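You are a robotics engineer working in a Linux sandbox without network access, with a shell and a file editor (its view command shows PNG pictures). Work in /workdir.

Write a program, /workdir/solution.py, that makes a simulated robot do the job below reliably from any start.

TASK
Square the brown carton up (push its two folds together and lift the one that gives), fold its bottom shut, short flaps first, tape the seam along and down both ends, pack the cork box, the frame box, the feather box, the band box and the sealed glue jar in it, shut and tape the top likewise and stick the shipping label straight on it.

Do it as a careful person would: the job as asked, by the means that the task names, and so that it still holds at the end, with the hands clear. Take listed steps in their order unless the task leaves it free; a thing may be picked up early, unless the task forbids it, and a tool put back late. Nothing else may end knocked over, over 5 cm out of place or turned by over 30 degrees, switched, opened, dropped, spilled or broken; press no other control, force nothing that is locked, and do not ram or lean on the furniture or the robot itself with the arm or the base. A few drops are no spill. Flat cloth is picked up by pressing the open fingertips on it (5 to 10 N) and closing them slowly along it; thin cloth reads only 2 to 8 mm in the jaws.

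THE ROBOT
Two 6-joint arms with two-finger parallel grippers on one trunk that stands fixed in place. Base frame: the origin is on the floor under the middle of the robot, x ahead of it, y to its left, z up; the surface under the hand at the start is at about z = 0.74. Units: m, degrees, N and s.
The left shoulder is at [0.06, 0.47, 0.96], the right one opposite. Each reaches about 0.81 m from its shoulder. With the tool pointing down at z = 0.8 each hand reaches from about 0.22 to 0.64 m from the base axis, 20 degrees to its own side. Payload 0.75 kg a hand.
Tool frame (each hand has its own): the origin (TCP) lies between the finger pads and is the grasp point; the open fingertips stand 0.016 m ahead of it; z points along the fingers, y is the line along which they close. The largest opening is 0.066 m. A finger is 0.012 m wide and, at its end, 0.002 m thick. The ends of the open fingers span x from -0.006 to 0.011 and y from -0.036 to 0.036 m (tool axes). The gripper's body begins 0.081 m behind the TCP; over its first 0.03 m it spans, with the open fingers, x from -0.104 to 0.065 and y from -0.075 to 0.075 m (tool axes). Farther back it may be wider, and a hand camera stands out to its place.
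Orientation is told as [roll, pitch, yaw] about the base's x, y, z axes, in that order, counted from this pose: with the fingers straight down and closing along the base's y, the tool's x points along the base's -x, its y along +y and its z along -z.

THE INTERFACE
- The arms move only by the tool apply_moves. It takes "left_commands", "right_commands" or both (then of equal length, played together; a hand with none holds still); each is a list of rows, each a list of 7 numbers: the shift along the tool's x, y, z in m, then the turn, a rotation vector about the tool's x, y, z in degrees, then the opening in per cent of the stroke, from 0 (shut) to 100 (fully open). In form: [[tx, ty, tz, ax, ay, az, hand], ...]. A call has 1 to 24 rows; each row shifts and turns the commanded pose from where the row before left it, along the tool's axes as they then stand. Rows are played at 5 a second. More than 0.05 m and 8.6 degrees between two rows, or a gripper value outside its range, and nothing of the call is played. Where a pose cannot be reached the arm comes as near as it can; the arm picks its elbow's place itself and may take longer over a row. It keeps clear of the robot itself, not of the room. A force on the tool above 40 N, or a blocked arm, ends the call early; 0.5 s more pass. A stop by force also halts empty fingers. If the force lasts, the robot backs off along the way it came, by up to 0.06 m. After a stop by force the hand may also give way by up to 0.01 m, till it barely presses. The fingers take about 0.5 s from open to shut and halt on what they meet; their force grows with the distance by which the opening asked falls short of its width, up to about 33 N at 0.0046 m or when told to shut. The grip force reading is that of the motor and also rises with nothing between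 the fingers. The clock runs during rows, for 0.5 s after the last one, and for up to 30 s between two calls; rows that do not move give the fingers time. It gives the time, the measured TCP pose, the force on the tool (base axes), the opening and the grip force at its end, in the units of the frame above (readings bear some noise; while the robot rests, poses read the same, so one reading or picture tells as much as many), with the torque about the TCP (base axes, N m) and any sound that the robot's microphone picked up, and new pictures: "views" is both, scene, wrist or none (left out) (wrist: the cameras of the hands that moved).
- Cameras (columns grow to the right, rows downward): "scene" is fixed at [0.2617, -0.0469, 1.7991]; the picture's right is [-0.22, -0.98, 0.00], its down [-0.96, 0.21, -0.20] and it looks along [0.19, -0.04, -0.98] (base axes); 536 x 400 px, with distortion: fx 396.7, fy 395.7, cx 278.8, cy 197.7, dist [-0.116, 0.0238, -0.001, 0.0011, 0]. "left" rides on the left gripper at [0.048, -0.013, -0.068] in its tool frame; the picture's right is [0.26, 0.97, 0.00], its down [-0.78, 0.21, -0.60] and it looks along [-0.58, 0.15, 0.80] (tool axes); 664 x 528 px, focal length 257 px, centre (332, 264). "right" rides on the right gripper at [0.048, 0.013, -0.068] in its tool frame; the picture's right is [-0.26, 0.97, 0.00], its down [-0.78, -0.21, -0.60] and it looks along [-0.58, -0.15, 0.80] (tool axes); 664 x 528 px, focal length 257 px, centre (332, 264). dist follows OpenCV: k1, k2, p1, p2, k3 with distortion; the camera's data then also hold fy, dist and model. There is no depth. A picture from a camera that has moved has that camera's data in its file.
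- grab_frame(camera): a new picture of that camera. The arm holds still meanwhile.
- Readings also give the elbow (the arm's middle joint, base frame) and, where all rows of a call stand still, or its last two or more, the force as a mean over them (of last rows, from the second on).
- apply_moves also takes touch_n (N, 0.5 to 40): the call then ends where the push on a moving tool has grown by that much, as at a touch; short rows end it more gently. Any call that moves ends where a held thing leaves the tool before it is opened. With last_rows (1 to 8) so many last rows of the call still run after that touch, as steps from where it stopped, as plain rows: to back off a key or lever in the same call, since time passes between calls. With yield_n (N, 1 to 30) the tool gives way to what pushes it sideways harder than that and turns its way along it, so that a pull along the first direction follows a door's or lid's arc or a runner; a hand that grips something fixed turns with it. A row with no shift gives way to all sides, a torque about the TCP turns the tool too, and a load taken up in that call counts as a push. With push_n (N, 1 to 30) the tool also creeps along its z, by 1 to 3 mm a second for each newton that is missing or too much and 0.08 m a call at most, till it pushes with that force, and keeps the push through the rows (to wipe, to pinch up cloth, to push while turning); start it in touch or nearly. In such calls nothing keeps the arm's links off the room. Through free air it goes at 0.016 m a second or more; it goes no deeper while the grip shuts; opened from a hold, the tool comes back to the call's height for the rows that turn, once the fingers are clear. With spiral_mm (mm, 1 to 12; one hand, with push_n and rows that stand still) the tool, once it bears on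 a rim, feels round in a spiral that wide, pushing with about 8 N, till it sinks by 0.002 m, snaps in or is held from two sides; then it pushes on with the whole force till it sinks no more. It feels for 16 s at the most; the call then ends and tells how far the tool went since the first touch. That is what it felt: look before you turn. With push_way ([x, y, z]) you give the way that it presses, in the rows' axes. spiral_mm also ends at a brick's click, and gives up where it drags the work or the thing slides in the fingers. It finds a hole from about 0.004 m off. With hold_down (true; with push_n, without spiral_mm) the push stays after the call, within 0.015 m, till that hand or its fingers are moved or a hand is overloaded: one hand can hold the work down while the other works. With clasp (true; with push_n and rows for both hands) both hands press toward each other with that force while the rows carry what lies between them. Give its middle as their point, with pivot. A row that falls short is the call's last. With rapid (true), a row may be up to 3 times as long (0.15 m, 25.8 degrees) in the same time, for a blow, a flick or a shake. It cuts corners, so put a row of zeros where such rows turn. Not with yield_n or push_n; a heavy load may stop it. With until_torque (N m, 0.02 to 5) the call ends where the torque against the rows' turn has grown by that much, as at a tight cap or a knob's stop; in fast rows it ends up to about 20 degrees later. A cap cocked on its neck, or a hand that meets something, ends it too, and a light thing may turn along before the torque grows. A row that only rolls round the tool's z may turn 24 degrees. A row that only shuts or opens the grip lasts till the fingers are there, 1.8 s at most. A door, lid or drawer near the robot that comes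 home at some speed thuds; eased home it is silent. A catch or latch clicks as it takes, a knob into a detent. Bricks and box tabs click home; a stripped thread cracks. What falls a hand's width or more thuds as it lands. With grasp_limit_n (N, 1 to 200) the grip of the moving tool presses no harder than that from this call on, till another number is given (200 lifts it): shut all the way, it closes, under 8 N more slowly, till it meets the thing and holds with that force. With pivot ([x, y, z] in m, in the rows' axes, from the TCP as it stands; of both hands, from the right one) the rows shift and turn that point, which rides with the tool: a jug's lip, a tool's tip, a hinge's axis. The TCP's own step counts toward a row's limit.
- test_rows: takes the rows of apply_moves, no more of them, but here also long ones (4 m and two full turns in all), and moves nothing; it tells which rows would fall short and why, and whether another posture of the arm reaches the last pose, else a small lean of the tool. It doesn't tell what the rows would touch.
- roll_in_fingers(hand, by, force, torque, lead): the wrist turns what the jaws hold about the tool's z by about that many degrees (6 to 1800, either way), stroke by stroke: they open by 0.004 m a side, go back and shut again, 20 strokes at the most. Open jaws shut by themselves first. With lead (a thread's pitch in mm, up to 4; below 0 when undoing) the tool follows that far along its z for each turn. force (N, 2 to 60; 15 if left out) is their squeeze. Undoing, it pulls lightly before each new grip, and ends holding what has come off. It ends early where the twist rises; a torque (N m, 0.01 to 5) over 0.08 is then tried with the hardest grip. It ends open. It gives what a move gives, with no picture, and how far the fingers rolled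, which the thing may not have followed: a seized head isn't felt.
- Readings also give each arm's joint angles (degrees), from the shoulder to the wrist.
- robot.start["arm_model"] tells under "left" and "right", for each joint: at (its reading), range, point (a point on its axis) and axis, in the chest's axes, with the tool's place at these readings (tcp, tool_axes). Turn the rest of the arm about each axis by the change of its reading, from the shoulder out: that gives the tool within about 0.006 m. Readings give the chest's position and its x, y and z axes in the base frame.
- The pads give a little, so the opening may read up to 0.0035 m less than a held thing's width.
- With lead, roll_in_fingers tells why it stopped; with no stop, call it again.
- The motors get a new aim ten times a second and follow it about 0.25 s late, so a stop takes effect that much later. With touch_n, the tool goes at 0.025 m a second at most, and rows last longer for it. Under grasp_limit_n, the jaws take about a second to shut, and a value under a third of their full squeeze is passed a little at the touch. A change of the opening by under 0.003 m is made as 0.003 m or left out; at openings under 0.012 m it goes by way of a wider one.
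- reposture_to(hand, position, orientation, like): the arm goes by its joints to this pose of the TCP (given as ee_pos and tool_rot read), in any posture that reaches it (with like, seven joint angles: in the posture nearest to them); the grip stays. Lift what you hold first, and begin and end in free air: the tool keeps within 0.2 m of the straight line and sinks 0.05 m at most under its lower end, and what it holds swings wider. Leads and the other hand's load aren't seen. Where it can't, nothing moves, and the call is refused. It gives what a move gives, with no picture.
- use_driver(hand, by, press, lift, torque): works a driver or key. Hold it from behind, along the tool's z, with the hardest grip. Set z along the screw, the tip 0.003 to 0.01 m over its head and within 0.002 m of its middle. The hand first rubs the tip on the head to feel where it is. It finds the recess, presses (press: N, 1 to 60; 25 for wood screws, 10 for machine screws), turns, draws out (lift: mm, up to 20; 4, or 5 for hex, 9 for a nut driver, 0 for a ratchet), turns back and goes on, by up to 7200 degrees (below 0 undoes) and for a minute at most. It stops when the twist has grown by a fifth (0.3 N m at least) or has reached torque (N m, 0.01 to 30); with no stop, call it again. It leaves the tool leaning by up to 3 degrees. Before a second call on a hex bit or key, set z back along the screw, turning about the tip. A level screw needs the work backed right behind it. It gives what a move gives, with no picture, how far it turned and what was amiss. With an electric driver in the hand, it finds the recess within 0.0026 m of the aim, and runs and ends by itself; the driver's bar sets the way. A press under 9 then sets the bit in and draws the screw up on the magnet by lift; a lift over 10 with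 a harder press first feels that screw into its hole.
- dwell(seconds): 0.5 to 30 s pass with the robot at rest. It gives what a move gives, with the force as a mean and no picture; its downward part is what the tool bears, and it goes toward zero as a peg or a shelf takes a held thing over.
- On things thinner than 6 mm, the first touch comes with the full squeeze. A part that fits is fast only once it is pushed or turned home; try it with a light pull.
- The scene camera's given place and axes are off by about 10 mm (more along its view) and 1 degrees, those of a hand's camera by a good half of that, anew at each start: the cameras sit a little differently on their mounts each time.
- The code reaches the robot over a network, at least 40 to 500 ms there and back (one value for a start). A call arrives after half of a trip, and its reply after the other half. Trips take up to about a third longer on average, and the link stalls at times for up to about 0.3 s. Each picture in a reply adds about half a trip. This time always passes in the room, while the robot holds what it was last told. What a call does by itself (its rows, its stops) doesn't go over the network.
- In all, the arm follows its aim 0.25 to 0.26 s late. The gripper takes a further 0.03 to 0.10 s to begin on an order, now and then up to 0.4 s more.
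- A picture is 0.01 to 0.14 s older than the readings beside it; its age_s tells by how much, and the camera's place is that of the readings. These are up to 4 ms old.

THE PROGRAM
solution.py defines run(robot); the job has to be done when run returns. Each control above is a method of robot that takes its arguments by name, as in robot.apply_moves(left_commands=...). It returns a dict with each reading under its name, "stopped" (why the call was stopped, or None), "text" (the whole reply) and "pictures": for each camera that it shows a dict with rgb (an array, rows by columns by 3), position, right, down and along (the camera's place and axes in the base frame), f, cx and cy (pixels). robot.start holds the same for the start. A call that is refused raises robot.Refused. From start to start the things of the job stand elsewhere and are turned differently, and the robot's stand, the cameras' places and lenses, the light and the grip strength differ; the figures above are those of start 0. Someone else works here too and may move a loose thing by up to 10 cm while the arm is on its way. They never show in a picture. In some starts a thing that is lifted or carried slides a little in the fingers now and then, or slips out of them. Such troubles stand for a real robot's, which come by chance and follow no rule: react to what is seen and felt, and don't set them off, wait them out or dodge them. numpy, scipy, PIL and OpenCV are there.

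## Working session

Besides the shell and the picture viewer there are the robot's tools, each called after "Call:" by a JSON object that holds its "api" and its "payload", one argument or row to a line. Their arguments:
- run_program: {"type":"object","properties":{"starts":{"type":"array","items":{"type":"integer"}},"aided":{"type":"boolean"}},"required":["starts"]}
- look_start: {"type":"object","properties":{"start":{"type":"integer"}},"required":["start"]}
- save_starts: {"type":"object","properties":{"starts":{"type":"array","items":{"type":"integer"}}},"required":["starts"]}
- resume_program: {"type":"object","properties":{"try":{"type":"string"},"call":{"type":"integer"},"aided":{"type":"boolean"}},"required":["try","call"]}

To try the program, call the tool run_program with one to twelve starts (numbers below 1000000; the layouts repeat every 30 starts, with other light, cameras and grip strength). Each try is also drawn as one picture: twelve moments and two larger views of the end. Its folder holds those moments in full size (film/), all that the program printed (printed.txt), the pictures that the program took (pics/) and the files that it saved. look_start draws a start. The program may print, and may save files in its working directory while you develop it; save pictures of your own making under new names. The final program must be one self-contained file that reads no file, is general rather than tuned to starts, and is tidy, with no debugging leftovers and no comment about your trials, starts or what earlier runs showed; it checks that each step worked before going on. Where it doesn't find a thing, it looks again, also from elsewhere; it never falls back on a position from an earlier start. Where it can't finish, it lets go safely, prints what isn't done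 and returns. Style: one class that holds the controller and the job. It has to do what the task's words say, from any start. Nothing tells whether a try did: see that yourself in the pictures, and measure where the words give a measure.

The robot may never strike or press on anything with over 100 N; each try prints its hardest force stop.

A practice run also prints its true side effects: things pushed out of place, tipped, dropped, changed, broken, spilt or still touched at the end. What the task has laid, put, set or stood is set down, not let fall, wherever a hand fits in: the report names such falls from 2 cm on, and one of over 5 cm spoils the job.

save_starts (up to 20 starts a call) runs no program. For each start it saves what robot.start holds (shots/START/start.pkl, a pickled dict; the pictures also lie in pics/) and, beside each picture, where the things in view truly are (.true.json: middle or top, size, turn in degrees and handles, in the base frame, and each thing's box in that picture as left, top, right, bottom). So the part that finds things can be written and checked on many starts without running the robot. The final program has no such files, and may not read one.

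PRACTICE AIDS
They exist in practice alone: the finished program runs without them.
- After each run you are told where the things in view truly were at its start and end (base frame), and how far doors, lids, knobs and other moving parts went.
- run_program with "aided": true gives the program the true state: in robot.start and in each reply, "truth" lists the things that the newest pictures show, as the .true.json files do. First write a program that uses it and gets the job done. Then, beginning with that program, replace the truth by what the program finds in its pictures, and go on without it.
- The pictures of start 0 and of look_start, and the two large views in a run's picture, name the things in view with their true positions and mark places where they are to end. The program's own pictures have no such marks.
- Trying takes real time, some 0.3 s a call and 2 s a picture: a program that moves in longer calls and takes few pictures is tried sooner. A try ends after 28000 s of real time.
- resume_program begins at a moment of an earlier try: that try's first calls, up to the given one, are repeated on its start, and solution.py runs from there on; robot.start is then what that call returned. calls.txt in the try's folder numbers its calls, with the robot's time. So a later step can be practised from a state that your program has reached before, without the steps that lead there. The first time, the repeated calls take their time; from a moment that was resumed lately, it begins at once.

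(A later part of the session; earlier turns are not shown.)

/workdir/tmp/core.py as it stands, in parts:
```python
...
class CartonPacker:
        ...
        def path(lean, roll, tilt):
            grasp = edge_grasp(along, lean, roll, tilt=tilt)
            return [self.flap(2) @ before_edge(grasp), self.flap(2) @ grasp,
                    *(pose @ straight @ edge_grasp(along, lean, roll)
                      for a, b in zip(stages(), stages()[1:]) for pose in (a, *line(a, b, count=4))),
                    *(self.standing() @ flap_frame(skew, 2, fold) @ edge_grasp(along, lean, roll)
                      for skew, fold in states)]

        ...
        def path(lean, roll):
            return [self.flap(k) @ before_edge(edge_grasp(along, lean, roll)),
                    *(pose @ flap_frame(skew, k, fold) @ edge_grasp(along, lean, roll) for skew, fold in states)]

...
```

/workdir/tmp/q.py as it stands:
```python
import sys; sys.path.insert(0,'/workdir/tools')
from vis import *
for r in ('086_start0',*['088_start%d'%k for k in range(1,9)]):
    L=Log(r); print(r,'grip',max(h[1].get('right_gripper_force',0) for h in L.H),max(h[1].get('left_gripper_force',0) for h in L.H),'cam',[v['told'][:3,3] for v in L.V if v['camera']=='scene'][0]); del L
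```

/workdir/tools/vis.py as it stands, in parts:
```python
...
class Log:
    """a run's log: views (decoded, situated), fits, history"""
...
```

```bash
cd /workdir; cat src/74_shut.py src/76_pack.py
```

```text
    # ------------------------------------------------------------------ folding an end shut

    def on_flap(self, k, fold, radius, attitude, along=0.0, beside=0.0):
        """Fingertips on the outside of a flap; the attitude is in the carton's frame."""
        spot = apply(flap_frame(self.bends[0], k, fold), (along, -BOARD / 2, radius))
        return self.place[CARTON] @ tip_at(spot, attitude, beside)

    def fold_short_flap(self, hand, opening):
        """Folds a short flap in and pinches it to its wall, so that it springs back no higher than level.

        The other hand holds its long flap; pushing close to that one keeps the walls from racking.
        """
        def at(inward, height, lean, tilt, roll):
            spot = np.interp(inward, (0.025, 0.052), (0.056, 0.08 * sin(lean))), inward, height
            attitude = turn(X, max(tilt, 3 + 100 * min(height, 0.06))) @ turn(Y, 180 - lean) @ turn(Z, roll)
            return self.flap(k, 0) @ tip_at(spot, attitude, cos(roll) * STROKE / 2 * Y)

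        def path(*hold):
            arc = [(0.06 * sin(fold), 0.06 * cos(fold)) for fold in range(-15, 61, 5)]
            down = np.linspace((0.052, 0.03), (0.048, -0.03 + 0.03 * sin(hold[1])), 10)
            return [at(*place, *hold) for place in ((-0.018, 0.1), (-0.017, 0.085), (-0.016, 0.07), *arc, *down)]

        k, other = SHORT_FLAP[hand], OTHER[hand]
        self.park(hand)
        self.take_flap(other, self.flap_grasp(other, 0.06, self.place[CARTON], []), STANDING)
        before, self.bends[1 + k] = self.bends[1 + k], 120
        hold = self.best(hand, itertools.product((20, 12, 28), (0, 7, 14), (0, 180)), lambda *hold: path(*hold)[::4],
                         lambda lean, tilt, roll: 0.3 * tilt, opening=STROKE)
        self.bends[1 + k] = before
        self.move(hand, path(*hold)[0], STROKE)
        self.see(CARTON, ('scene', hand), STANDING)
        *way, deep = path(*hold)
        self.play({hand: way[:13]})
        self.trace('short')
        self.play({hand: [*way[13:], deep]})
        for gap in np.linspace(STROKE, opening, 4)[1:]:
            self.opening[hand] = gap
            self.go(hand, deep @ shift(cos(hold[2]) * (gap / 2 - 0.018) * Y), 0.003)
        self.wait(5)
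        self.trace('pinch')
        self.opening[hand] = 0.05
        self.play({hand: [*line(self.goal(hand), deep, 0.008), *way[:-10:-1], at(0.052, 0.05, *hold),
                          at(0.052, 0.08, *hold)]})
        self.bends[1 + k] = 90
        self.leave_flap(other)
        views = self.look('scene', *HANDS)
        self.find(CARTON, views, STANDING)
        self.bends[1 + k] = self.see_fold(k, views)
        self.trace('fold %d' % self.bends[1 + k])

    def see_fold(self, k, views):
        """How far a short flap is folded: where its rim lies on the sharpest contrast."""
        half = WIDTH / 2 - 0.002
        rim = np.vstack([np.linspace((-half, -BOARD / 2, FLAP), (half, -BOARD / 2, FLAP), 40),
                         *(np.linspace((x, -BOARD / 2, 0.025), (x, -BOARD / 2, FLAP), 14) for x in (-half, half))])
        outward = 0.002 * np.repeat([Z, -X, X], [40, 14, 14], axis=0)
        screens = np.delete(self.place[CARTON] @ self.body(CARTON), 3 * k + 1, 0)
        folds = np.arange(116)
        scores = np.zeros(len(folds))
        for (i, fold), view in itertools.product(enumerate(folds), views):
            points = apply(self.flap(k, fold), [rim - outward, rim + outward])
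            pixels = project(view, points)
            inside, outside = sample(view['rgb'], pixels).astype(float)
            contrast = np.minimum(norm(inside - outside) / 40, 1) * sample(tinted(view, 'card'), pixels)[0]
            scores[i] += (contrast - 0.2)[in_sight(view, points[0], screens)].sum()
        scores = np.convolve(scores, np.hanning(9) / 4, 'same')
        return folds[scores.argmax()] if scores.max() > 30 else 0

    def fold_short_flaps(self):
        self.see(CARTON, ('scene', RIGHT), STANDING)
        for opening, hand in itertools.product((0.021, 0.018, 0.014), HANDS):
            if self.bends[1 + SHORT_FLAP[hand]] < 80:
                self.shift_carton()
                self.fold_short_flap(hand, opening)
        if self.bends[[2, 4]].min() < 75:
            raise RuntimeError('the short flaps do not stay down')

    def fold_long_flaps(self):
        """Each hand folds a long flap while the other one steadies the carton; the left one then holds both down."""
        def left(fold, radius, along, side, outer=0):
            return self.on_flap(0, fold, radius, pointing(180, 57, 90 - 90 * side), along, outer * side * STROKE / 2 * Y)

        def right(fold, radius, side):
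            return self.on_flap(2, fold, radius, pointing(-90, 52, 90 * side), 0, side * STROKE / 2 * Y)

        for _ in range(4):
            self.shift_carton()
            far, near = self.bends[1], self.bends[3] - 20
            a, = self.best(LEFT, zip((1, -1)), lambda side: [left(far, 0.11, 0, side), left(90, 0.044, 0.055, side, 1)],
                           skip=(CARTON, RIGHT))
            b, = self.best(RIGHT, zip((1, -1)), lambda side: [right(near, 0.062, side), right(90, 0.052, side)],
                           skip=(CARTON, LEFT))
            self.move(RIGHT, right(near, 0.062, b), STROKE)
            self.move(LEFT, left(far, 0.11, 0, a), 0.045)
            if self.see(CARTON, spread=STANDING) < 0.01:
                break
        self.go(LEFT, left(self.bends[1], 0.05, 0, a), 0.015)
        self.go(LEFT, left(0, 0.03, 0, a), 0.006)
        self.grip(LEFT, 0)
        self.play({RIGHT: [right(fold, np.interp(fold, (30, 90), (0.062, 0.052)), b)
                           for fold in np.linspace(near, 90, 24)]})
        self.press(RIGHT, -10 * Z - 3 * self.place[CARTON][:3, 1])
        self.trace('near')
        self.grip(LEFT, 0.026)
        self.go(LEFT, left(0, 0.05, 0.055, a), 0.015)
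        self.opening[LEFT] = STROKE
        self.go(LEFT, left(-5, 0.062, 0.055, a, 1), 0.01)
        self.play({LEFT: [left(fold, np.interp(fold, (40, 90), (0.062, 0.044)), 0.055, a, 1)
                          for fold in np.linspace(-5, 90, 22)]})
        self.press(LEFT, -18 * Z)
        self.bends[1:5] = 90
        self.press(RIGHT, 0 * Z)
        self.go_by(RIGHT, 0.05 * (Z + self.place[CARTON][:3, 1]))
        self.see(CARTON, spread=STANDING)
        if self.tool(LEFT)[2, 3] - self.goal(LEFT)[2, 3] > 0.008:
            raise RuntimeError('the long flaps do not go down')
        self.bends[1:5] = 90

    # ------------------------------------------------------------------ taping

    def roller_at(self, along, height, lean):
        """The tool pose that has the roller over the seam, at a height above the shut end."""
        gun = shift((along, 0, FACE + height)) @ turn(Y, 90 + lean) @ turn(X, -90)
        return self.holding_at(RIGHT, self.place[CARTON] @ gun)

    def hold_top(self, along, across, azimuths):
        """The left hand bears on the shut carton, pointing the first of some ways if it can."""
        def pose(azimuth, slope):
            return self.place[CARTON] @ tip_at((along, across, FACE), pointing(azimuth, slope))

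        target = pose(*self.best(LEFT, itertools.product(azimuths, (45, 55)), lambda *hold: [pose(*hold)],
                                 lambda azimuth, slope: 0.2 * (abs(azimuth - azimuths[0]) + slope), opening=0))
        self.move(LEFT, raised(target, 0.025), 0)
        self.go(LEFT, target, 0.005)
        self.press(LEFT, -20 * Z)

    def lay_tape(self):
        """Rolls one strip up the far end wall, along the seam and down the near end wall, and cuts it."""
        wall = END + ROLLER
        self.move(RIGHT, self.roller_at(-wall - 0.025, 0.03, -5))
        self.check_grip(RIGHT)
        self.see(CARTON)
        along, across = self.place[CARTON][:3, :2].T
        self.touch(RIGHT, self.roller_at(-wall, -0.044, -15), along)
        self.trace('wall', GUN)
        self.press(RIGHT, 12 * along, 12)
        self.go(RIGHT, self.roller_at(-wall, -0.002, -15), 0.003)
        self.go(RIGHT, self.roller_at(-wall, 0.004, -15), 0.0015, force=0 * Z)
        for place in ((-wall, 0.025, 0), (-0.097, 0.022, 6), (-0.097, ROLLER, 6)):
            self.go(RIGHT, self.roller_at(*place), 0.004)
        self.press(RIGHT, -16 * Z)
        self.go(RIGHT, self.roller_at(-0.04, ROLLER, 6), 0.005)
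        self.trace('top', GUN)
        self.press(LEFT, 0 * Z)
        self.go_by(LEFT, 0.03 * (Z + along))
        self.go_by(LEFT, -0.2 * across)
        self.go(RIGHT, self.roller_at(0.08, ROLLER, 10), 0.006)
        self.hold_top(0, -0.066, (125, 140, 110))
        self.trace('edge')
        self.go(RIGHT, self.roller_at(0.101, ROLLER, 10), 0.003, force=-9 * Z)
        self.press(RIGHT, 0 * Z)
        self.play({RIGHT: [self.roller_at(*place) for place in
                           np.linspace((0.101, ROLLER + 0.002, 10), (wall + 0.012, ROLLER + 0.005, 61), 15)]})
        self.go(RIGHT, self.roller_at(wall + 0.008, -0.007, 61), 0.004)
        self.trim(RIGHT)
        self.go(RIGHT, self.roller_at(wall, -0.008, 61), 0.003)
        self.press(RIGHT, -10 * along, 10)
        self.trace('near', GUN)
        self.go(RIGHT, self.roller_at(wall, -0.049, 61), 0.003)
        self.sounds = ''
        for lean in range(44, 15, -4):
            if 'snap' not in self.sounds:
                self.go(RIGHT, self.roller_at(wall, -0.049, lean), swing=3)
        self.go(RIGHT, shift(0.03 * along) @ self.goal(RIGHT), 0.015, force=0 * Z)
        self.go_by(RIGHT, 0.08 * Z)

    def taped_share(self, views, start, end):
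        """The share of a stretch of the seam, carried on down the end walls, that is redder than the card beside it."""
        along, across = np.meshgrid(np.arange(start, end, 0.002), np.outer((0.007, 0.012, 0.034, 0.039), (1, -1)))
        spots = np.stack([np.clip(along, -END, END), across, FACE - np.maximum(np.abs(along) - END, 0)], -1)
        points, votes = apply(self.place[CARTON], spots), [False]
        for view in views:
            seen = in_sight(view, points.reshape(-1, 3), self.obstacles()).reshape(along.shape).all(0)
            hue = sample(hsv(view), project(view, points))[..., 0]
            votes += list(cv2.blur(hue[4:] - hue[:4], (3, 1)).mean(0)[seen] > 2)
        return np.mean(votes)

    def inspect_tape(self):
        """Checks that the flaps stay shut and that the tape runs along the seam and down both ends."""
        for hand, side in SIDE.items():
            self.aim_camera(hand, apply(self.place[CARTON], side * END * X), WORK_YAW - 90 - 90 * side, 40)
        views = self.look('scene', *HANDS)
        if not self.find(CARTON, views, STANDING):
            raise RuntimeError('the flaps do not stay shut')
        stretches = ((-END - 0.034, -END - 0.008), (-END, END), (END + 0.008, END + 0.034))
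        shares = [self.taped_share(views, *stretch) for stretch in stretches]
        self.trace('tape %s %s' % (np.round(shares, 2), self.bends.round()))
        self.bends[1:5] = 90
        if min(shares) < 0.6:
            raise RuntimeError('the tape does not run all the way')

    def seal(self):
        """Folds the long flaps down and tapes the seam."""
        if self.bends[[1, 3]].min() < 80:
            self.fold_long_flaps()
        else:
            self.hold_top(0.055, 0, (180, 160, 140))
        if not any(self.pick(RIGHT, GUN, GUN_GRASP, 0.022, 200) for _ in range(5)):
            raise RuntimeError('the tape gun cannot be picked up')
        self.lay_tape()
        self.stand_back(LEFT)
        self.put(RIGHT, self.place[GUN])
        self.inspect_tape()

    # ------------------------------------------------------------------ turning over and packing

    def clasping(self, pose, pitch, gap=0.0):
        """Both hands at the carton's ends."""
        return {hand: pose @ tip_at((-side * (END + gap), 0.038, -0.025),
                                    axes(side * X, side * vec(0, -1, -0.3)) @ turn(Y, pitch))
                for hand, side in SIDE.items()}

    def clasp(self, way, pitch, push):
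        """Both hands clasp the upturned carton by its ends and lead it through poses."""
        def carry(poses, force):
            self.play(self.clasping(np.array(poses), pitch),
                      {hand: side * force * poses[-1][:3, 0] for hand, side in SIDE.items()})

        for hand, pose in self.clasping(self.place[CARTON], pitch, 0.03).items():
            self.move(hand, pose, 0.053, -SIDE[hand])
        if self.see(CARTON) > 0.015:
            return
        start = self.place[CARTON]
        self.go_both(self.clasping(start, pitch, 0.012))
        self.trim(*HANDS)
        self.go_both(self.clasping(start, pitch), 0.003)
        carry([start] * 5, push)
        carry(line(start, way[0], 0.006, 2), push)
        self.trace('clasp')
        carry(way, push)
        carry([way[-1]] * 5, 0)
        self.place[CARTON] = way[-1]
        self.go_both(self.clasping(way[-1], pitch, 0.03), 0.006)
        self.see(CARTON)

    def tipped(self, spot, angle, lift=0.0):
        return raised(spot @ self.resting(turn(X, 180 - angle)), lift)

    def plan_tipping(self):
        """A spot where the hands can tip the carton clear of the gun and the feeder, and the room that they take."""
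        plans = []
        for x, y, yaw in itertools.product((0.03, 0.01, -0.01), np.arange(-0.06, 0.07, 0.02), (0, -8, 8)):
            spot = shift((*(WORK_SPOT + (x, y)), 0)) @ turn(Z, yaw - 72)
            holds = [self.clasping(self.tipped(spot, angle), 0, gap)
                     for angle, gap in itertools.product((0, 45, 90), (0, 0.03))]
            margin = min(self.choose(hand, [[hold[hand] for hold in holds]], 0, 0.053, (CARTON, *HANDS, *GOODS),
                                     -side, 10)[1] for hand, side in SIDE.items())
            plans.append((50 * np.hypot(x - 0.03, y) + 0.2 * abs(yaw) - margin, spot, holds))
        _, spot, holds = min(plans, key=first)
        return spot, [box for hold in holds for pose in hold.values() for box in self.hand_room(pose, 0.053)]

    def tip_over(self):
        """Lays the upturned carton on its side, after turning it to where the hands can grip its ends squarely."""
        spot, room = self.plan_tipping()
        room += [*self.work_room(), *self.tipped(spot, 90) @ self.body(CARTON)]
        if self.in_the_way(room):
            self.make_room(room)
        step = between(self.place[CARTON], self.tipped(spot, 0))
        if norm(step[:3]) > 0.04 or norm(step[3:]) > 6:
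            self.clasp([self.tipped(spot, 0)], 30, 8)
        else:
            self.clasp([*(self.tipped(spot, angle, min(0.006 + angle / 1000, 0.015)) for angle in range(0, 91, 3)),
                        *(self.tipped(spot, 90, lift) for lift in (0.011, 0.007, 0.003, 0))], 0, 18)

    def turn_over(self):
        """Turns the carton the right way up in two quarter turns, and spreads its long flaps."""
        if self.bends[1] > 45:
            self.place[CARTON] = self.place[CARTON] @ turn(Y, 180)
            self.bends = np.repeat([180 - self.bends[0], 0, 90], [1, 4, 4])
        self.park(*HANDS)
        self.review()
        for _ in range(6):
            if self.place[CARTON][2, 2] < -0.5:
                self.tip_over()
        self.park(LEFT)
        pose, states = raised(self.standing(), 0.015), np.linspace((90, 0), (90, -58), 8)
        grasps = {RIGHT: self.stand_up(0, states), LEFT: self.flap_grasp(LEFT, 0.04, pose, states)}
        self.take_flap(LEFT, grasps[LEFT], HANGING)
        self.spread_flaps(pose, grasps, -58)
        self.set_down(self.standing(PACKING_SPOT, PACKING_YAW), grasps[RIGHT])
        if self.bends[[1, 3]].max() > -22:
            raise RuntimeError('the long flaps do not stay spread')

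    def slot(self, name, height=0.0):
        """The pose of one of the goods at a height over its place in the carton; it leans so that the hand fits in."""
        x, y, layer, yaw = SLOTS[name]
        x *= np.interp(height, (0.05, 0.09), (1, 0.3))
        floor = BOARD / 2 - SHORT_HINGE + layer + self.size[name][2] / 2
        return self.place[CARTON] @ shift((x, y, floor + height)) @ turn(Y, -170 * x) @ turn(Z, yaw)

    def packing_grasps(self, name):
        """The grasp with which the right hand gets one of the goods to its place, for each of its like sides."""
        _, y, _, yaw = SLOTS[name]
        azimuth = 90 * np.sign(y) - yaw

        def grasp(slope, depth, beyond):
            return tip_at((self.size[name][2] / 2 - depth) * Z + beyond * heading(azimuth), pointing(azimuth, slope))

        options = itertools.product((76, 72, 68, 64), (0.019, 0.016, 0.013), (0.002,) if name == JAR else (0.003, 0.009))
        hold = self.best(RIGHT, options, lambda *hold: [self.slot(name, up) @ grasp(*hold) for up in (0, 0.02, 0.05, 0.18)],
                         lambda slope, depth, beyond: 200 * (beyond - 2 * depth), skip=[name], opening=0.06, enough=7)
        return turn(Z, np.arange(0, 360, 20 if name == JAR else 180)) @ grasp(*hold)

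    def stow(self, name):
        """Sets the held thing down in the carton."""
        self.move(RIGHT, self.holding_at(RIGHT, self.slot(name, 0.18)))
        self.see(CARTON, ('scene', RIGHT), STANDING)
        self.go(RIGHT, self.holding_at(RIGHT, self.slot(name, 0.17)))
        self.go(RIGHT, self.holding_at(RIGHT, self.slot(name, 0.09)), 0.015)
        self.check_grip(RIGHT)
        self.trim(RIGHT)
        way = [self.holding_at(RIGHT, self.slot(name, height)) for height in np.linspace(0.09, 0, 19)]
        self.play({RIGHT: way})
        self.trace('down', name)
        self.let_go(RIGHT, self.gap(RIGHT) + 0.009)
        self.play({RIGHT: way[::-1]})
        self.packed.append(name)
        self.trace('fit %.2f' % self.fit(name, self.look('scene', RIGHT), self.slot(name), INSIDE)[0], name)
        self.go_by(RIGHT, 0.1 * Z)

    def pack(self, name):
        """Packs one of the goods; one that the right hand cannot take as it lies is brought nearer first."""
        self.shift_carton(PACKING_SPOT, PACKING_YAW, 0.03)
        grasps = self.packing_grasps(name)
        width = self.size[name][0 if SLOTS[name][3] == 0 else 1]
        for _ in range(6):
            self.review()
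            margins = self.margins(RIGHT, self.place[name] @ grasps, [name, LEFT])
            if margins.max() < 3:
                if not any(self.ferry(name, vec(0.36, 0.02), [], onward) for onward in (grasps, None)):
                    break
                continue
            self.park(LEFT)
            if self.pick(RIGHT, name, grasps[margins.argmax()], width):
                self.held[RIGHT] = name, np.linalg.inv(grasps[0])
                return self.stow(name)
        raise RuntimeError(f'the {name} cannot be taken to the carton')
```

```bash
cd /workdir; cat src/78_label.py src/90_run.py src/dev.py; cat tools/mk.sh tools/sum.sh tools/out.sh tools/q.py tools/ed.py
```

```text
    # ------------------------------------------------------------------ labelling

    def label_spot(self):
        """Where the label belongs: on the far flap, along the seam."""
        return self.place[CARTON] @ shift((0, -0.03, FACE)) @ turn(Z, 180)

    def plan_label(self):
        """The margin with which the left hand can take the label and lay it, and how it best holds it."""
        holds = list(itertools.product((0, -15, 15, -30, 30, -45, -60), (1, -1)))
        paths = [[*(self.place[LABEL] @ shift(offset) @ label_grasp(*hold) for offset in PEELING),
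                  *(self.label_spot() @ shift(offset) @ label_grasp(*hold) for offset in LAYING)] for hold in holds]
        costs = 0.12 * np.abs(holds).sum(1)
        plans = {bend: self.choose(LEFT, paths, costs, 0.033, (LABEL, FEEDER, RIGHT), bend, 10) for bend in (1, -1)}
        bend = max(plans, key=lambda bend: plans[bend][1] - costs[plans[bend][0]])
        return plans[bend][1], label_grasp(*holds[plans[bend][0]]), bend

    def pull_carton(self, length):
        """The right hand hooks over the shut carton's far edge and draws it nearer."""
        def hook(inward, height):
            return self.place[CARTON] @ tip_at((0, inward - WIDTH / 2 - 0.01, FACE + height), pointing(-90, 90))

        self.move(RIGHT, hook(-0.012, 0.03), STROKE)
        for place in ((-0.012, -0.022), (length, -0.022), (length - 0.012, -0.02), (length - 0.012, 0.06)):
            self.go(RIGHT, hook(*place), 0.006)
        self.place[CARTON] = self.place[CARTON] @ shift(length * Y)
        self.see(CARTON, ('scene', RIGHT))

    def take_label(self):
        """Peels the label off its feeder by the end that stands out."""
        for _ in range(6):
            margin, grasp, bend = self.plan_label()
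            if margin < 4 and self.place[CARTON][0, 3] > self.edges[0] + 0.06:
                self.pull_carton(0.03)
                continue
            self.park(RIGHT)
            self.move(LEFT, self.place[LABEL] @ shift((-0.03, 0, 0.04)) @ grasp, 0.033, bend)
            if self.see(LABEL, ('scene', LEFT)) < 0.01:
                break
        start, *way = (self.place[LABEL] @ shift(offset) @ grasp for offset in PEELING)
        self.go(LEFT, shift(-0.028 * self.place[LABEL][:3, 0]) @ start, 0.01)
        self.trim(LEFT)
        self.go(LEFT, start, 0.004)
        self.grip(LEFT, 0)
        self.trace('shut', LABEL)
        self.held[LEFT] = LABEL, np.linalg.inv(grasp)
        for pose in way:
            self.go(LEFT, pose, 0.005)

    def over_label(self, along, height, slope, roll):
        return self.label_spot() @ tip_at((along, 0, height + 0.003), pointing(180, slope, roll))

    def rubbing_hold(self):
        return self.best(RIGHT, itertools.product((58, 64), (0, 180)),
                         lambda *hold: [self.over_label(along, 0, *hold) for along in (0.07, -0.055)],
                         opening=0.058, skip=(LEFT, LABEL))

    def lay_label(self):
        """Lays the label on the top, far end first, and presses it on before the left hand lets go."""
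        self.see(CARTON, ('scene',))
        if not self.holds(LABEL):
            self.take_label()
        for _ in range(4):
            hold = self.rubbing_hold()
            self.move(LEFT, self.holding_at(LEFT, self.label_spot() @ shift(LAYING[0])), bend=None)
            self.move(RIGHT, self.over_label(0.09, 0.08, *hold), 0.058)
            if self.see(CARTON, ('scene', RIGHT)) < 0.01:
                break
        self.trim(LEFT)
        if not self.check_grip(LEFT, 'scene', RIGHT):
            del self.held[LEFT]
            raise RuntimeError('the label is not in the fingers')
        for offset in LAYING:
            self.go(LEFT, self.holding_at(LEFT, self.label_spot() @ shift(offset)), 0.005)
        for along in (0.045, 0.015):
            self.touch(RIGHT, self.over_label(along, 0, *hold), -Z)
            self.press(RIGHT, -10 * Z)
            if along < 0.03:
                self.let_go(LEFT, 0.012)
                self.place[LABEL] = self.label_spot()
                self.go_by(LEFT, -0.03 * self.label_spot()[:3, 0], 0.005)
                self.go_by(LEFT, 0.06 * (Z - self.label_spot()[:3, 0]))
            self.go(RIGHT, self.over_label(along, 0.025, *hold), 0.008, force=0 * Z)
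        self.trace('free', LABEL)

    def rub_label(self):
        """The right hand rubs the label down while the left one holds the carton."""
        hold = self.rubbing_hold()
        self.hold_top(0.092, -0.03, (170, 150, 130))
        for opening in (0.058, 0.018):
            self.move(RIGHT, self.over_label(-0.05, 0.025, *hold), opening)
            self.touch(RIGHT, self.over_label(-0.05, 0, *hold), -Z)
            self.press(RIGHT, -12 * Z)
            self.go(RIGHT, self.over_label(0.06, 0, *hold), 0.004)
            self.trace('rubbed', LABEL)
            self.go(RIGHT, self.over_label(0.055, 0.025, *hold), 0.008, force=0 * Z)
        self.stand_back(*HANDS)
        self.see(CARTON, ('scene',))
        share, pose, _ = self.fit(LABEL, self.look('scene'), raised(self.label_spot(), 0.001), ON_TABLE)
        self.trace('label %.2f %s' % (share, between(self.label_spot(), pose)), LABEL)
        if share < 0.6 or abs(between(self.label_spot(), pose)[5]) > 6:
            raise RuntimeError('the label does not lie straight on the carton')

    # ------------------------------------------------------------------ the job

    def let_go_safely(self):
        """Sets down whatever the hands hold and takes them off the work."""
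        self.forget_aims()
        for hand in HANDS:
            if self.has_lost(hand):
                del self.held[hand]
                self.grip(hand, 0.03, grasp_limit_n=200)
            elif self.clamped(hand) and self.held.get(hand, (CARTON,))[0] == CARTON:
                pose = self.pose_of(CARTON)
                if not self.clamped(OTHER[hand]):
                    self.go_by(hand, self.resting(pose)[:3, 3] - pose[:3, 3], 0.005)
                    self.place[CARTON] = self.resting(pose)
                self.leave_flap(hand)
        for hand in sorted(HANDS, key=self.held.__contains__):
            self.withdraw(hand)
            if hand in self.held and not self.holds(LABEL):
                self.reposture(hand, self.aim[hand])
                self.put(hand, self.place[self.held[hand][0]])
            self.park(hand)
            self.reposture(hand, self.aim[hand])

    def attempt(self, step, tries=4):
        """Does a step; after a mishap the hands let go, the table is looked over and the step is taken up again."""
        for left in reversed(range(tries)):
            try:
                return step()
            except (RuntimeError, self.robot.Refused) as trouble:
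                print(f'Mishap: {trouble}.')
                self.trace('MISHAP')
                self.let_go_safely()
                if not left:
                    raise
                if CARTON in self.place:
                    self.see(CARTON, ('scene',), STANDING if self.place[CARTON][2, 2] > 0.5 else LYING)
                    self.review()

    def steps(self):
        return [('find the things', self.survey), ('open the carton', self.open_carton),
                ('square the carton up', self.square_walls), ('fold the short bottom flaps', self.fold_short_flaps),
                ('shut and tape the bottom', self.seal), ('turn the carton over', self.turn_over),
                *((f'pack the {name}', functools.partial(self.pack, name)) for name in SLOTS),
                ('fold the short top flaps', self.fold_short_flaps), ('shut and tape the top', self.seal),
                ('lay the label on', self.lay_label), ('rub the label down', self.rub_label)]

    def run(self):
        steps = self.steps()
        for k, (_, step) in enumerate(steps):
            try:
                self.attempt(step)
            except (RuntimeError, self.robot.Refused) as trouble:
                print(f'Gave up, because {trouble}. Not done: {", ".join(what for what, _ in steps[k:])}.')
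                return
        print('The carton is packed, taped and labelled.')


def run(robot):
    CartonPacker(robot).run()

import pickle, time, traceback, zlib
np.set_printoptions(precision=3, suppress=True, linewidth=200)
F = lambda v, k=1: ','.join('%.0f' % (x * k) for x in v)
TRUE = {CARTON: 'brown carton', GUN: 'red tape gun', JAR: 'sealed glue jar'}


class Spy:
    def __init__(s, robot):
        s.r, s.start, s.Refused, s.n, s.T, s.hist = robot, robot.start, robot.Refused, 0, {}, []

    def __getattr__(s, name):
        def call(**k):
            r = getattr(s.r, name)(**k); s.n += 1
            if r.get('truth'): s.T = {t['name']: t for t in r['truth']}
            s.hist.append((s.n, {a: b for a, b in r.items() if a != 'pictures'}, dict(s.P.aim), [f.name for f in traceback.extract_stack()][-8:]))
            x = [l[:160] for l in r['text'].split('\n') if not l.startswith(('time_s', 'left_', 'right_', 'chest', 'left joints allow', 'right joints allow'))]
            if x and name != 'grab_frame': print('  NOTE', s.n, *x)
            return r
        return call


class Dev(CartonPacker):
    sh = np.zeros(3); views = []; fits = []; marks = {}

    def true_carton(s):
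        T = {k.replace('brown carton ', ''): t for k, t in s.robot.T.items() if 'brown carton' in k}
        a = [180 - t['now'] if k == 'back wall' else t['now'] for k, t in T.items() if 'wall' in k]
        if len(T) < 4 or not a: return None
        d, o = vec(cos(a[0]), 0, sin(a[0])), vec(sin(a[0]), 0, -cos(a[0])); A, P = [], []
        W = {'front': -.075 * d - .00175 * Z, 'back': .075 * d + .00175 * Z, 'left': -.105 * X - .00175 * o, 'right': .105 * X + .00175 * o}
        for k, t in T.items():
            w = k.split()
            if k == 'brown carton': A.append(W['front']); P.append(t['centre'])
            elif w[-1] == 'wall': A.append(W[w[0]]); P.append(t['centre'])
            elif w[-1] == 'flap': A.append(W[w[0]] + Y * (.0505 if w[0] in ('front', 'back') else .047) * (1 if w[1] == 'top' else -1)); P.append(t['pivot'])
        A, P = np.array(A), np.array(P); R = Rotation.align_vectors(P - P.mean(0), A - A.mean(0))[0].as_matrix()
        return P.mean(0) - R @ A.mean(0) + s.sh, R, a[0], ' '.join(k[0] + k.split()[1][0] + '%.0f' % t['now'] for k, t in sorted(T.items(), key=lambda x: x[0].split()[1:2]) if 'flap' in k and abs(t['now']) > 2)

    def err(s, name):
        p = s.pose_of(name)
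        if name == CARTON:
            t = s.true_carton()
            if not t: return '?'
            return f'at {F(t[0], 1e3)}/{bearing(t[1][:, 0]):.0f} nz{np.degrees(np.arcsin(t[1][2, 1])):.0f} err {F(p[:3, 3] - t[0], 1e3)}/{wrap(bearing(p[:3, 0]) - bearing(t[1][:, 0]), 180):.1f} sq {t[2]:.0f}({s.bends[0]:.0f}) {t[3]}'
        t = s.robot.T.get(TRUE.get(name, name))
        if not t: return '?'
        if name == LABEL: return f"yaw {t['yaw'] + 90:.0f}({bearing(p[:3, 0]):.1f}) off {F((vec(*t['centre']) + s.sh - p[:3, 3]) @ p[:3, :3], 1e3)} tilt{t['tilt']} {t['foot_top_z']}"
        return f"err {F(apply(p, vec(-.1405, .0495, 0) * (name == GUN)) - t['centre'] - s.sh, 1e3)}/{wrap(bearing(p[:3, 0]) - t['yaw'], 90) * (name != JAR):.0f}" + f" tilt{t['tilt']}" * bool(t['tilt'])

    def trace(s, tag='', name=CARTON):
        if not isinstance(s.robot, Spy): return
        if tag == 'MISHAP': import sys; tag += ' ' + ' '.join(f'{f.name}:{f.lineno}' for f in traceback.extract_tb(sys.exc_info()[2])[1:])
        if s.err(name) == '?' and 'truth' in s.robot.start: s.robot.grab_frame(camera='scene')
        print(' ', s.robot.n, tag, s.err(name), *[h[0] + ' e' + F(s.tool(h)[:3, 3] - s.goal(h)[:3, 3], 1e3) + ' F' + F(s.reply[h + '_ft_force']) for h in HANDS if abs(s.goal(h)[1, 3]) < .55])

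    def look(s, *c):
        V = super().look(*c)
        for v in V: v['id'] = len(s.views); s.views.append({**v, 'n': s.robot.n, 'rgb': cv2.imencode('.png', v['rgb'])[1], 'truth': s.robot.T})
        return V

    def state(s): return pickle.dumps({k: v for k, v in s.__dict__.items() if k not in ('robot', 'reply')})

    def fit(s, name, views, *a, **k):
        r = super().fit(name, views, *a, **k); s.share = r[0]
        s.fits.append((s.robot.n, name, [v['id'] for v in views], a, k, r, s.state())); return r

    def see(s, name, *a, **k):
        n = len(s.fits); r = super().see(name, *a, **k)
        print(' ', s.robot.n, 'see', name[:5], 'sh%.2f x%d d%.0f' % (s.share, len(s.fits) - n, r * 1e3), s.err(name)); return r

    def survey(s):
        super().survey(); T = {k: t for v in s.views for k, t in v['truth'].items()}
        if T:
            s.sh = np.mean([s.place[n][:3, 3] - T[TRUE.get(n, n)]['centre'] for n in (*GOODS, LABEL)], 0); s.robot.T = T
            print('  sh', F(s.sh, 1e3), 'edges', s.edges, *[n[:3] + ' ' + s.err(n) for n in s.place if n != FEEDER])


def run(robot):
    spy = Spy(robot); spy.P = P = Dev(spy); k0 = 0
    if globals().get('STATE'):
        k0, spy.n, st = pickle.loads(zlib.decompress(STATE)); P.__dict__.update(pickle.loads(st))
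    try:
        if 'main' in globals(): k0 = k = main(P) or 99
        for k, (what, step) in list(enumerate(P.steps()))[k0:]:
            P.marks[k] = (k, spy.n, P.state())
            if k >= globals().get('STOP', 99): break
            print('STEP', k, what, 'call', spy.n, time.strftime('%X'), 'cpu %d' % time.process_time(), 'pics', len(P.views)); P.attempt(step) if globals().get('RETRY') else step()
        else: P.marks[k + 1] = (k + 1, spy.n, P.state()); print('ALL DONE', spy.n)
    except Exception as e:
        print('ERR', spy.n, repr(e)[:200], [f'{f.name}:{f.lineno}' for f in traceback.extract_tb(e.__traceback__)][1:])
    print('END', time.strftime('%X'), 'cpu %d' % time.process_time(), 'pics', len(P.views)); pickle.dump(P.marks, open('marks.pkl', 'wb')); pickle.dump((P.views, P.fits, spy.hist), open('log.pkl', 'wb')); print(' ' * 2500)
#!/bin/bash
# mk.sh [stop] [run step]   (env RETRY=1)
cd /workdir; tools/build.sh; cat tmp/core.py src/dev.py > solution.py; echo "STOP=${1:-99}; RETRY=${RETRY:-0}" >> solution.py
if [ -n "$2" ]; then python3 -c "
import pickle,zlib,sys
m=pickle.load(open('runs/$2/marks.pkl','rb'))[$3]; print('STATE=',repr(zlib.compress(pickle.dumps(m)))); print('resume at call',m[1],file=sys.stderr)" >> solution.py; fi
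python3 -m py_compile solution.py
#!/bin/bash
# sum.sh [max lines per run] : mishaps of the last run call
cd /workdir; n=$(ls runs | tail -1 | cut -d_ -f1); for d in runs/${N:-$n}_*; do echo "== ${d#runs/} steps $(grep ^STEP $d/printed.txt | sed 's/STEP \([0-9]*\).* call \([0-9]*\).*/\1:\2/' | tr '\n' ' ') $(grep -c '^ALL DONE' $d/printed.txt | sed 's/1/DONE/;s/0/FAILED/')"; sed 's/ *$//' $d/printed.txt | grep -E "^Mishap|MISHAP|^ERR" | sed 's/ play:[0-9]*//;s/ send:[0-9]*//;s/; the commanded pose is now the measured one//' | head -${1:-6} | cut -c1-${2:-210}; done
#!/bin/bash
# out.sh [grep pattern] [width] : printed.txt of the last run call
cd /workdir; n=$(ls runs | tail -1 | cut -d_ -f1); for d in runs/${N:-$n}_*; do echo "== $d"; sed 's/ *$//' $d/printed.txt | grep -E "${1:-.}" | cut -c1-${2:-200}; done
"""q.py run first last hand: joints, aims and notes"""
import sys; sys.path.insert(0,'/workdir/tools')
from vis import *
L=Log(sys.argv[1]); h=dict(l=LEFT,r=RIGHT)[sys.argv[4]]
for n,r,aim,st in L.H:
    if int(sys.argv[2])<=n<=int(sys.argv[3]) and h+'_ee_pos' in r:
        print(n,'/'.join(s for s in st if s not in('call','send','play','run','attempt'))[-28:],np.int32(np.array(r[h+'_ee_pos'])*1e3),np.int32(np.delete(r[h+'_joint angles'],2)),'aim',np.int32(aim[h]),'F',np.int32(r[h+'_ft_force']),*re.findall(r'\(row.*|stopped in row \d+',r['text']))
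"""rep(file, name, text): replace a def (method or function) by name;  sub(file, old, new)"""
import re,glob
def _files(): return sorted(glob.glob('/workdir/src/[0-9]*.py'))+['/workdir/src/dev.py']*bool(glob.glob('/workdir/src/dev.py'))
def rep(name,text):
    for f in _files():
        s=open(f).read(); m=re.search(r'^( *)def %s\(.*\n(?:(?:\1 .*)?\n)*'%name,s,re.M)
        if m:
            tail=len(m[0])-len(m[0].rstrip('\n'))
            open(f,'w').write(s[:m.start()]+(text.strip('\n')+'\n'*tail if text else '')+s[m.end():]); return
    raise SystemExit('no def '+name)
def sub(old,new):
    hits=[f for f in _files() for _ in range(open(f).read().count(old))]
    if len(hits)!=1: raise SystemExit(f'{len(hits)} hits for {old[:70]!r}')
    s=open(hits[0]).read(); open(hits[0],'w').write(s.replace(old,new))
```

```bash
cd /workdir; N=088 tools/sum.sh 8 200; cat tools/vis.py tools/pic.py tools/ex.sh
```

```text
== 088_start1 steps 0:0 1:58  FAILED
Mishap: a move ended early (stopped in row 24 (right hand): the force on the tool passed its limit at 40 N (the readings are from after the stop)).
  112 MISHAP open_carton:1338 slide_flat:1315 at 402,-187,749/-102 nz-0 err -3,-7,-1/35.6 sq 2(2)  r e0,0,0 F4,2,3
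Mishap: a pose is out of reach.
  160 MISHAP open_carton:1340 lift_fold:1364 touch:1323 go:653 at 401,-249,749/-118 nz0 err -1,-0,-3/-1.3 sq 2(0)  l e0,0,0 F-8,10,22 r e0,0,0 F1,-2,2
ERR 165 RuntimeError('a pose is out of reach') ['attempt:2020', 'let_go_safely:2009', 'park:830', 'move:824', 'travel:815', 'play:608', 'send:634']
== 088_start2 steps 0:0 1:58  FAILED
Mishap: a pose is out of reach.
  133 MISHAP open_carton:1340 lift_fold:1351 move:824 travel:815 at 413,-266,746/-113 nz0 err 1,-1,-1/0.2 sq 2(2)  r e0,0,0 F0,-1,4
Mishap: a pose is out of reach.
  144 MISHAP open_carton:1340 lift_fold:1351 move:824 travel:815 at 413,-266,746/-113 nz0 err 1,-1,-2/-0.1 sq 2(4)  r e0,0,0 F2,-2,3
Mishap: a pose is out of reach.
  155 MISHAP open_carton:1340 lift_fold:1351 move:824 travel:815 at 413,-266,746/-113 nz0 err 1,-1,-1/-0.2 sq 2(4)  r e0,0,0 F-0,-2,4
Mishap: a pose is out of reach.
  166 MISHAP open_carton:1340 lift_fold:1351 move:824 travel:815 at 413,-266,746/-113 nz0 err 1,-1,-1/-0.2 sq 2(3)  r e0,0,0 F0,-1,4
== 088_start3 steps 0:0 1:58 2:175 3:209 4:284  FAILED
Mishap: a move ended early (stopped in row 16 (left hand): the force on the tool passed its limit at 46 N (the readings are from after the stop)).
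  222 MISHAP fold_short_flaps:1612 fold_short_flap:1573 at 422,-163,868/141 nz-90 err -23,24,-2/2.1 sq 76(89) rb48 bb-13 fb-14 l e0,0,0 F-6,12,-1 r e0,0,0 F1,-1,6
Mishap: the tape does not run all the way.
  371 MISHAP seal:1751 inspect_tape:1738 at 389,-141,868/143 nz-90 err 1,-0,-0/0.0 sq 92(92) lb90 rb93 bb53 fb53 l e-1,-2,3 F-1,6,-1 r e-2,-1,-2 F-10,0,-3
Mishap: the carton is not to be seen.
  397 MISHAP seal:1748 lay_tape:1680 see:2116 see:1057 at 349,-194,868/162 nz-90 err 42,52,-1/-18.6 sq 87(93) fb53 rb93 bb53 lb90 l e-1,-3,1 F3,-10,32 r e3,-1,-18 F-10,-2,-9
ERR 429 RuntimeError('the carton is not to be seen') ['attempt:2024', 'see:2116', 'see:1057']
== 088_start4 steps 0:0 1:58 2:124 3:158 4:203 5:285  FAILED
Mishap: the right hand has no room to work.
  368 MISHAP turn_over:1825 stand_up:1448 best:758 at 374,-145,865/110 nz-90 err 1,-1,-0/0.0 sq 88(91) lb90 fb90 bb90 r e-2,1,2 F-7,0,2
Mishap: the right hand has no room to work.
  455 MISHAP turn_over:1825 stand_up:1448 best:758 at 369,-147,865/110 nz-90 err 0,-0,-0/-0.7 sq 88(93) lb90 fb90 bb90 r e-2,1,2 F-6,0,1
Mishap: the right hand has no room to work.
  542 MISHAP turn_over:1825 stand_up:1448 best:758 at 360,-151,865/110 nz-90 err 0,0,-0/-0.3 sq 88(93) lb90 fb90 bb90 r e-2,1,1 F-7,1,1
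Mishap: the right hand has no room to work.
  629 MISHAP turn_over:1825 stand_up:1448 best:758 at 351,-155,865/110 nz-90 err 0,-1,-0/-0.6 sq 88(93) lb90 fb90 bb90 rb90 r e-1,1,-2 F-6,1,1
== 088_start5 steps 0:0 1:58 2:118 3:152 4:192  FAILED
Mishap: the tape does not run all the way.
  290 MISHAP seal:1751 inspect_tape:1738 at 400,-130,868/146 nz-90 err -3,1,0/-0.9 sq 88(88) lb90 rb93 bb90 fb90 l e-1,-1,3 F-0,8,-1 r e0,-2,-3 F-9,-1,-2
Mishap: the tape does not run all the way.
  370 MISHAP seal:1751 inspect_tape:1738 at 401,-129,868/146 nz-90 err -3,1,0/-0.7 sq 88(88) lb92 rb96 bb90 fb90 l e0,-1,-10 F-1,8,-1 r e-1,-2,-11 F-10,-0,-2
Mishap: a move ended early (stopped in row 5 (left hand): the force on the tool passed its limit at 40 N (the readings are from after the stop)).
  413 MISHAP seal:1748 lay_tape:1696 hold_top:1673 press:663 at 401,-129,868/146 nz-90 err -2,-0,-0/-0.7 sq 88(88) fb90 lb95 rb104 bb91 l e0,0,0 F-3,3,1 r e0,0,0 F0,1,3
Mishap: the flaps do not stay shut.
  506 MISHAP seal:1751 inspect_tape:1732 at 380,-94,868/139 nz-90 err 19,-36,-1/7.1 sq 88(87) rb100 bb91 lb94 fb90 l e1,-2,-10 F-1,7,-2 r e-0,-3,-11 F-9,-1,-2
== 088_start6 steps 0:0 1:58  FAILED
Mishap: a move ended early (stopped in row 5 (right hand): the force on the tool passed its limit at 46 N (the readings are from after the stop)).
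  117 MISHAP open_carton:1335 make_room:1236 <genexpr>:1236 ferry:1214 put:1152 go:653 at 386,-325,746/-77 nz0 err 5,-1,-1/0.6 sq 2(2)  r e0,0,0 F-1,4,7
ERR 123 RuntimeError('the right arm cannot reach') ['attempt:2020', 'let_go_safely:2008', 'put:1152', 'go:653', 'play:597']
== 088_start7 steps 0:0 1:58 2:103 3:150 4:192  FAILED
Mishap: the tape does not run all the way.
  272 MISHAP seal:1751 inspect_tape:1738 at 406,-141,871/141 nz-90 err 1,-2,-1/-0.4 sq 88(89) lb94 rb92 bb90 fb90 l e-0,-1,2 F-1,7,-2 r e0,-3,-1 F-4,1,-1
Mishap: the tape does not run all the way.
  352 MISHAP seal:1751 inspect_tape:1738 at 407,-143,871/141 nz-90 err 0,-2,-1/-0.8 sq 88(89) lb94 rb94 bb90 fb90 l e1,-3,-10 F-0,5,-0 r e2,-1,-14 F-7,1,-3
Mishap: a move ended early (stopped in row 6 (right hand): the held thing left the tool).
  374 MISHAP seal:1748 lay_tape:1678 move:824 travel:815 at 408,-146,871/141 nz-90 err -0,1,-1/-0.6 sq 88(88) rb99 bb91 fb90 lb94 l e0,0,0 F0,-0,3 r e0,0,0 F-0,-1,-1
Mishap: the tape does not run all the way.
  451 MISHAP seal:1751 inspect_tape:1738 at 409,-149,871/141 nz-90 err 0,-1,-1/-0.3 sq 88(89) lb94 rb98 bb91 fb90 l e-1,-1,-9 F-1,7,-2 r e1,-1,-14 F1,2,-4
== 088_start8 steps 0:0 1:58 2:162 3:195 4:237  FAILED
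Mishap: the tape does not run all the way.
  317 MISHAP seal:1751 inspect_tape:1738 at 396,-137,868/139 nz-90 err -0,1,-2/-0.4 sq 88(86) lb90 rb90 bb90 fb90 l e-2,-1,1 F-0,7,-2 r e2,-1,-7 F-5,-0,-2
Mishap: the tape does not run all the way.
  396 MISHAP seal:1751 inspect_tape:1738 at 404,-185,868/137 nz-90 err -0,2,-2/-0.1 sq 88(87) lb90 bb90 fb90 rb90 l e0,-1,-10 F-0,7,-1 r e1,-1,-13 F-5,0,-2
Mishap: the left arm cannot reach.
  437 MISHAP seal:1748 lay_tape:1696 hold_top:1671 move:821 at 403,-187,868/137 nz-90 err 2,1,-2/-2.0 sq 88(86) fb90 rb97 bb91 lb92 l e-2,-2,-14 F7,-8,-0 r e2,-5,-2 F-1,-5,8
Mishap: the left hand has no room to work.
  491 MISHAP seal:1748 lay_tape:1696 hold_top:1669 best:758 at 390,-158,868/130 nz-90 err 16,-31,-3/4.7 sq 88(86) fb90 rb99 bb91 lb93 l e-2,-1,-14 F6,-9,-1 r e1,-6,-2 F-1,-5,9
import sys,pickle,time,os,glob; sys.path.insert(0,'/workdir/tmp')
from core import *
np.set_printoptions(precision=3,suppress=True,linewidth=200)
def overlay(P,v,names,crop=None,size=400,full=False):
    S=3; im=cv2.resize(v['rgb'],None,fx=S,fy=S,interpolation=cv2.INTER_CUBIC); A=[]
    for n in names:
        parts={c:P.pose_of(n)@b for c,b in P.parts(n).items()}
        for c,b in parts.items():
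            if not c: continue
            sm=edge_points(b,.005); scr=np.concatenate([P.obstacles([n]),*(x for k,x in parts.items() if k!=c)])
            if full: q=on_boxes(b,*sm[:2]); px=project(v,q[in_sight(v,q,np.concatenate([scr,b]))])
            else: i,px,nr=outline(v,b,sm,scr)
            A+=list(px)
            for p in px: cv2.circle(im,tuple(np.int32((p+.5)*S)),1,(0,255,255),-1)
    if crop and len(A):
        A=np.array(A); m=(A.min(0)+A.max(0))/2*S; r=np.ptp(A,axis=0).max()/2*S+30; k=size/2/r
        return cv2.warpAffine(cv2.GaussianBlur(im,(0,0),max(.01,.4/k-.3)),np.array([[k,0,size/2-k*m[0]],[0,k,size/2-k*m[1]]]),(size,size))
    return cv2.resize(im,(size,size) if crop else (size,size*4//5),interpolation=cv2.INTER_AREA)
def sheet(ims,cols):
    ims=ims+[0*ims[0]]*(-len(ims)%cols); cv2.imwrite('/workdir/tmp/a.png',np.vstack([np.hstack(ims[i:i+cols]) for i in range(0,len(ims),cols)])[...,::-1])
class Log:
    """a run's log: views (decoded, situated), fits, history"""
    def __init__(s,run):
        s.d=glob.glob(f'/workdir/runs/{run}')[0]; s.V,s.F,s.H=pickle.load(open(s.d+'/log.pkl','rb'))
    def view(s,i): v=dict(s.V[i]); v['rgb']=cv2.imdecode(v['rgb'],1); return v
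    def packer(s,n,k=-1):
        f=[f for f in s.F if f[0]<=n][k]; P=CartonPacker.__new__(CartonPacker); P.__dict__.update(pickle.loads(f[6])); P.reply=[h for h in s.H if h[0]<=n][-1][1]; return P,f
    def show(s,n,crop=True,size=400,full=False,k=-1):
        P,f=s.packer(n,k); P.place[f[1]]=f[5][1]; P.bends=f[5][2]; P.held={h:x for h,x in P.held.items() if x[0]!=f[1]}
        return [overlay(P,s.view(i),[f[1]],crop,size,full) for i in f[2]]
if __name__=='__main__':
    L=Log(sys.argv[1]); S=int(os.environ.get('S',360)); ims=[i for n in sys.argv[2:] for i in L.show(int(n),not os.environ.get('WIDE'),S,bool(os.environ.get('FULL')),int(os.environ.get('K',-1)))]; sheet(ims,min(len(ims),1500//S))
"""pic.py run:call[cams]... : logged views (cams: letters of s,l,r); env S = height"""
import sys; sys.path.insert(0,'/workdir/tools')
from vis import *
import re
S=int(os.environ.get('S',300)); ims=[]; logs={}
for a in sys.argv[1:]:
    if ':' in a: run,a=a.split(':')
    n,c=re.match(r'(\d+)(\w*)',a).groups(); L=logs[run]=logs.get(run) or Log(run)
    for i,v in enumerate(L.V):
        if v['n']==int(n) and v['camera'][0] in (c or 'slr'):
            im=L.view(i)['rgb']
            if v['camera']=='scene' and not os.environ.get('WIDE'): im=im[100:320,170:445]
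            ims.append(cv2.resize(im,(S*5//4,S),interpolation=cv2.INTER_AREA if len(im)>S else cv2.INTER_CUBIC))
sheet(ims,min(len(ims),int(os.environ.get('C',1500//(S*5//4)))))
#!/bin/bash
# ex.sh run call file.py : resume at a call where a fit was made, run main(P) of the file
cd /workdir; tools/build.sh; cat tmp/core.py src/dev.py $3 > solution.py
python3 -c "
import pickle,zlib,sys
F=pickle.load(open('runs/$1/log.pkl','rb'))[1]; f=[f for f in F if f[0]<=$2][-1]; st=pickle.loads(f[6])
if f[1] in st['place'] and f[5][0]>.5: st['place'][f[1]]=f[5][1]; st['bends']=f[5][2]
print('STATE=',repr(zlib.compress(pickle.dumps((0,f[0],pickle.dumps(st)))))); print('resume at call',f[0],file=sys.stderr)" >> solution.py
python3 -m py_compile solution.py
```

```bash
cd /workdir; python3 tools/q.py 088_start1 156 165 r; python3 tools/q.py 088_start2 131 134 r; grep -h "NOTE 133\|NOTE 160" runs/088_start[12]/printed.txt | cut -c1-600; python3 - <<'E'
import sys; sys.path.insert(0,'tools')
from vis import *
L=Log('088_start2')
for n,r,a,st in L.H:
    if n==133: print(r['text'])
E
grep -l test_rows exp/* | head
```

```text
156 open_carton/lift_fold/trim [ 232 -355  837] [ 13 -13 158  42  32 171] aim [ 13 -14 158  41  32 171] F [0 0 4]
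157 open_carton/lift_fold/go [ 232 -355  837] [ 13 -13 158  42  32 171] aim [ 13 -14 158  41  32 171] F [2 0 4]
158 open_carton/lift_fold/go [ 232 -355  837] [ 13 -13 158  42  32 171] aim [ 13 -14 158  41  32 171] F [1 0 3]
159 lift_fold/see/see/look/look [ 232 -355  837] [ 13 -13 158  42  32 171] aim [ 13 -14 158  41  32 171] F [2 0 3]
160 en_carton/lift_fold/touch/go [ 235 -354  802] [ 15  -2 159  58  22 156] aim [ 17   1 159  68  19 146] F [ 1 -1  2] (row 3: the arm would meet the robot's body; short by 0.005 m and 0.0 degrees)
161 dule>/let_go_safely/withdraw [ 235 -354  802] [ 15  -2 159  58  22 156] aim [ 15  -2 159  56  23 156] F [0 0 2]
162 t_go_safely/park/move/travel [ 235 -354  802] [ 15  -2 159  58  22 156] aim [ 15  -2 159  56  23 156] F [ 1 -1  2]
163 t_go_safely/park/move/travel [ 235 -354  802] [ 15  -2 159  58  22 156] aim [ 15  -2 159  56  23 156] F [0 0 2]
164 ule>/let_go_safely/reposture [ 235 -354  802] [ 15  -2 159  58  22 156] aim [ 15  -2 159  56  23 156] F [0 0 2]
165 t_go_safely/park/move/travel [ 235 -354  802] [ 15  -2 159  58  22 156] aim [-28 -15 109   0  87 -28] F [ 1 -1  2] (row 1: the arm would meet the robot's body; short by 0.009 m and 4.0 degrees)
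132 carton/lift_fold/move/travel [ 298 -426  892] [-22  -7 145  49  60  77] aim [-19  -5 160  69  47 123] F [0 0 2]
133 carton/lift_fold/move/travel [ 284 -407  870] [-21  -5 152  59  54  97] aim [-19  -5 160  69  47 123] F [0 0 3] (row 6: the arm would meet the robot's body; short by 0.007 m and 7.0 degrees)
134 t_go_safely/park/move/travel [ 284 -407  870] [-21  -5 152  59  54  97] aim [-21  -5 152  58  53  99] F [ 0 -1  3]
  NOTE 133 stops so far: 1, the hardest at 40 N
  NOTE 160 right hand out of reach, approached as far as the arm can: row 3 (row 3: the arm would meet the robot's body; short by 0.005 m and 0.0 degrees) stops so far: 1, the hardest at 40 N
  NOTE 133 right hand out of reach, approached as far as the arm can: row 6 (row 6: the arm would meet the robot's body; short by 0.007 m and 7.0 degrees)
time_s: 359.7
left_ee_pos: [0.2954, 0.6054, 1.0452]
left_tool_rot: [1.1, 2.3, -2.8]
left_ft_force: [5.9, 2.8, 1.5]
left_moment: [0.08, -0.19, 0.0]
left_grip_width: 0.066
left_gripper_force: 0.0
left_joint angles: [-28.3, -15.5, 0.0, 109.4, -2.2, 87.6, -31.0]
left_elbow: [0.04, 0.459, 1.2651]
right_ee_pos: [0.2849, -0.4079, 0.8704]
right_tool_rot: [-39.4, 23.0, -173.5]
right_ft_force: [0.5, -0.7, 3.8]
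right_moment: [0.11, 0.02, 0.12]
right_grip_width: 0.066
right_gripper_force: 0.1
right_joint angles: [-21.5, -5.6, 0.0, 152.8, 59.7, 54.5, 97.9]
right_elbow: [0.0881, -0.481, 1.264]
right hand out of reach, approached as far as the arm can: row 6 (row 6: the arm would meet the robot's body; short by 0.007 m and 7.0 degrees)
right joints allow a turn about the tool's z of: [70.0, 0.0]
chest position: [0.0, -0.0001, 0.9599]
chest axes: [[1.0, 0.0, 0.0], [0.0, 1.0, 0.0], [0.0, 0.0, 1.0]]
exp/e1.py
exp/e17.py
```

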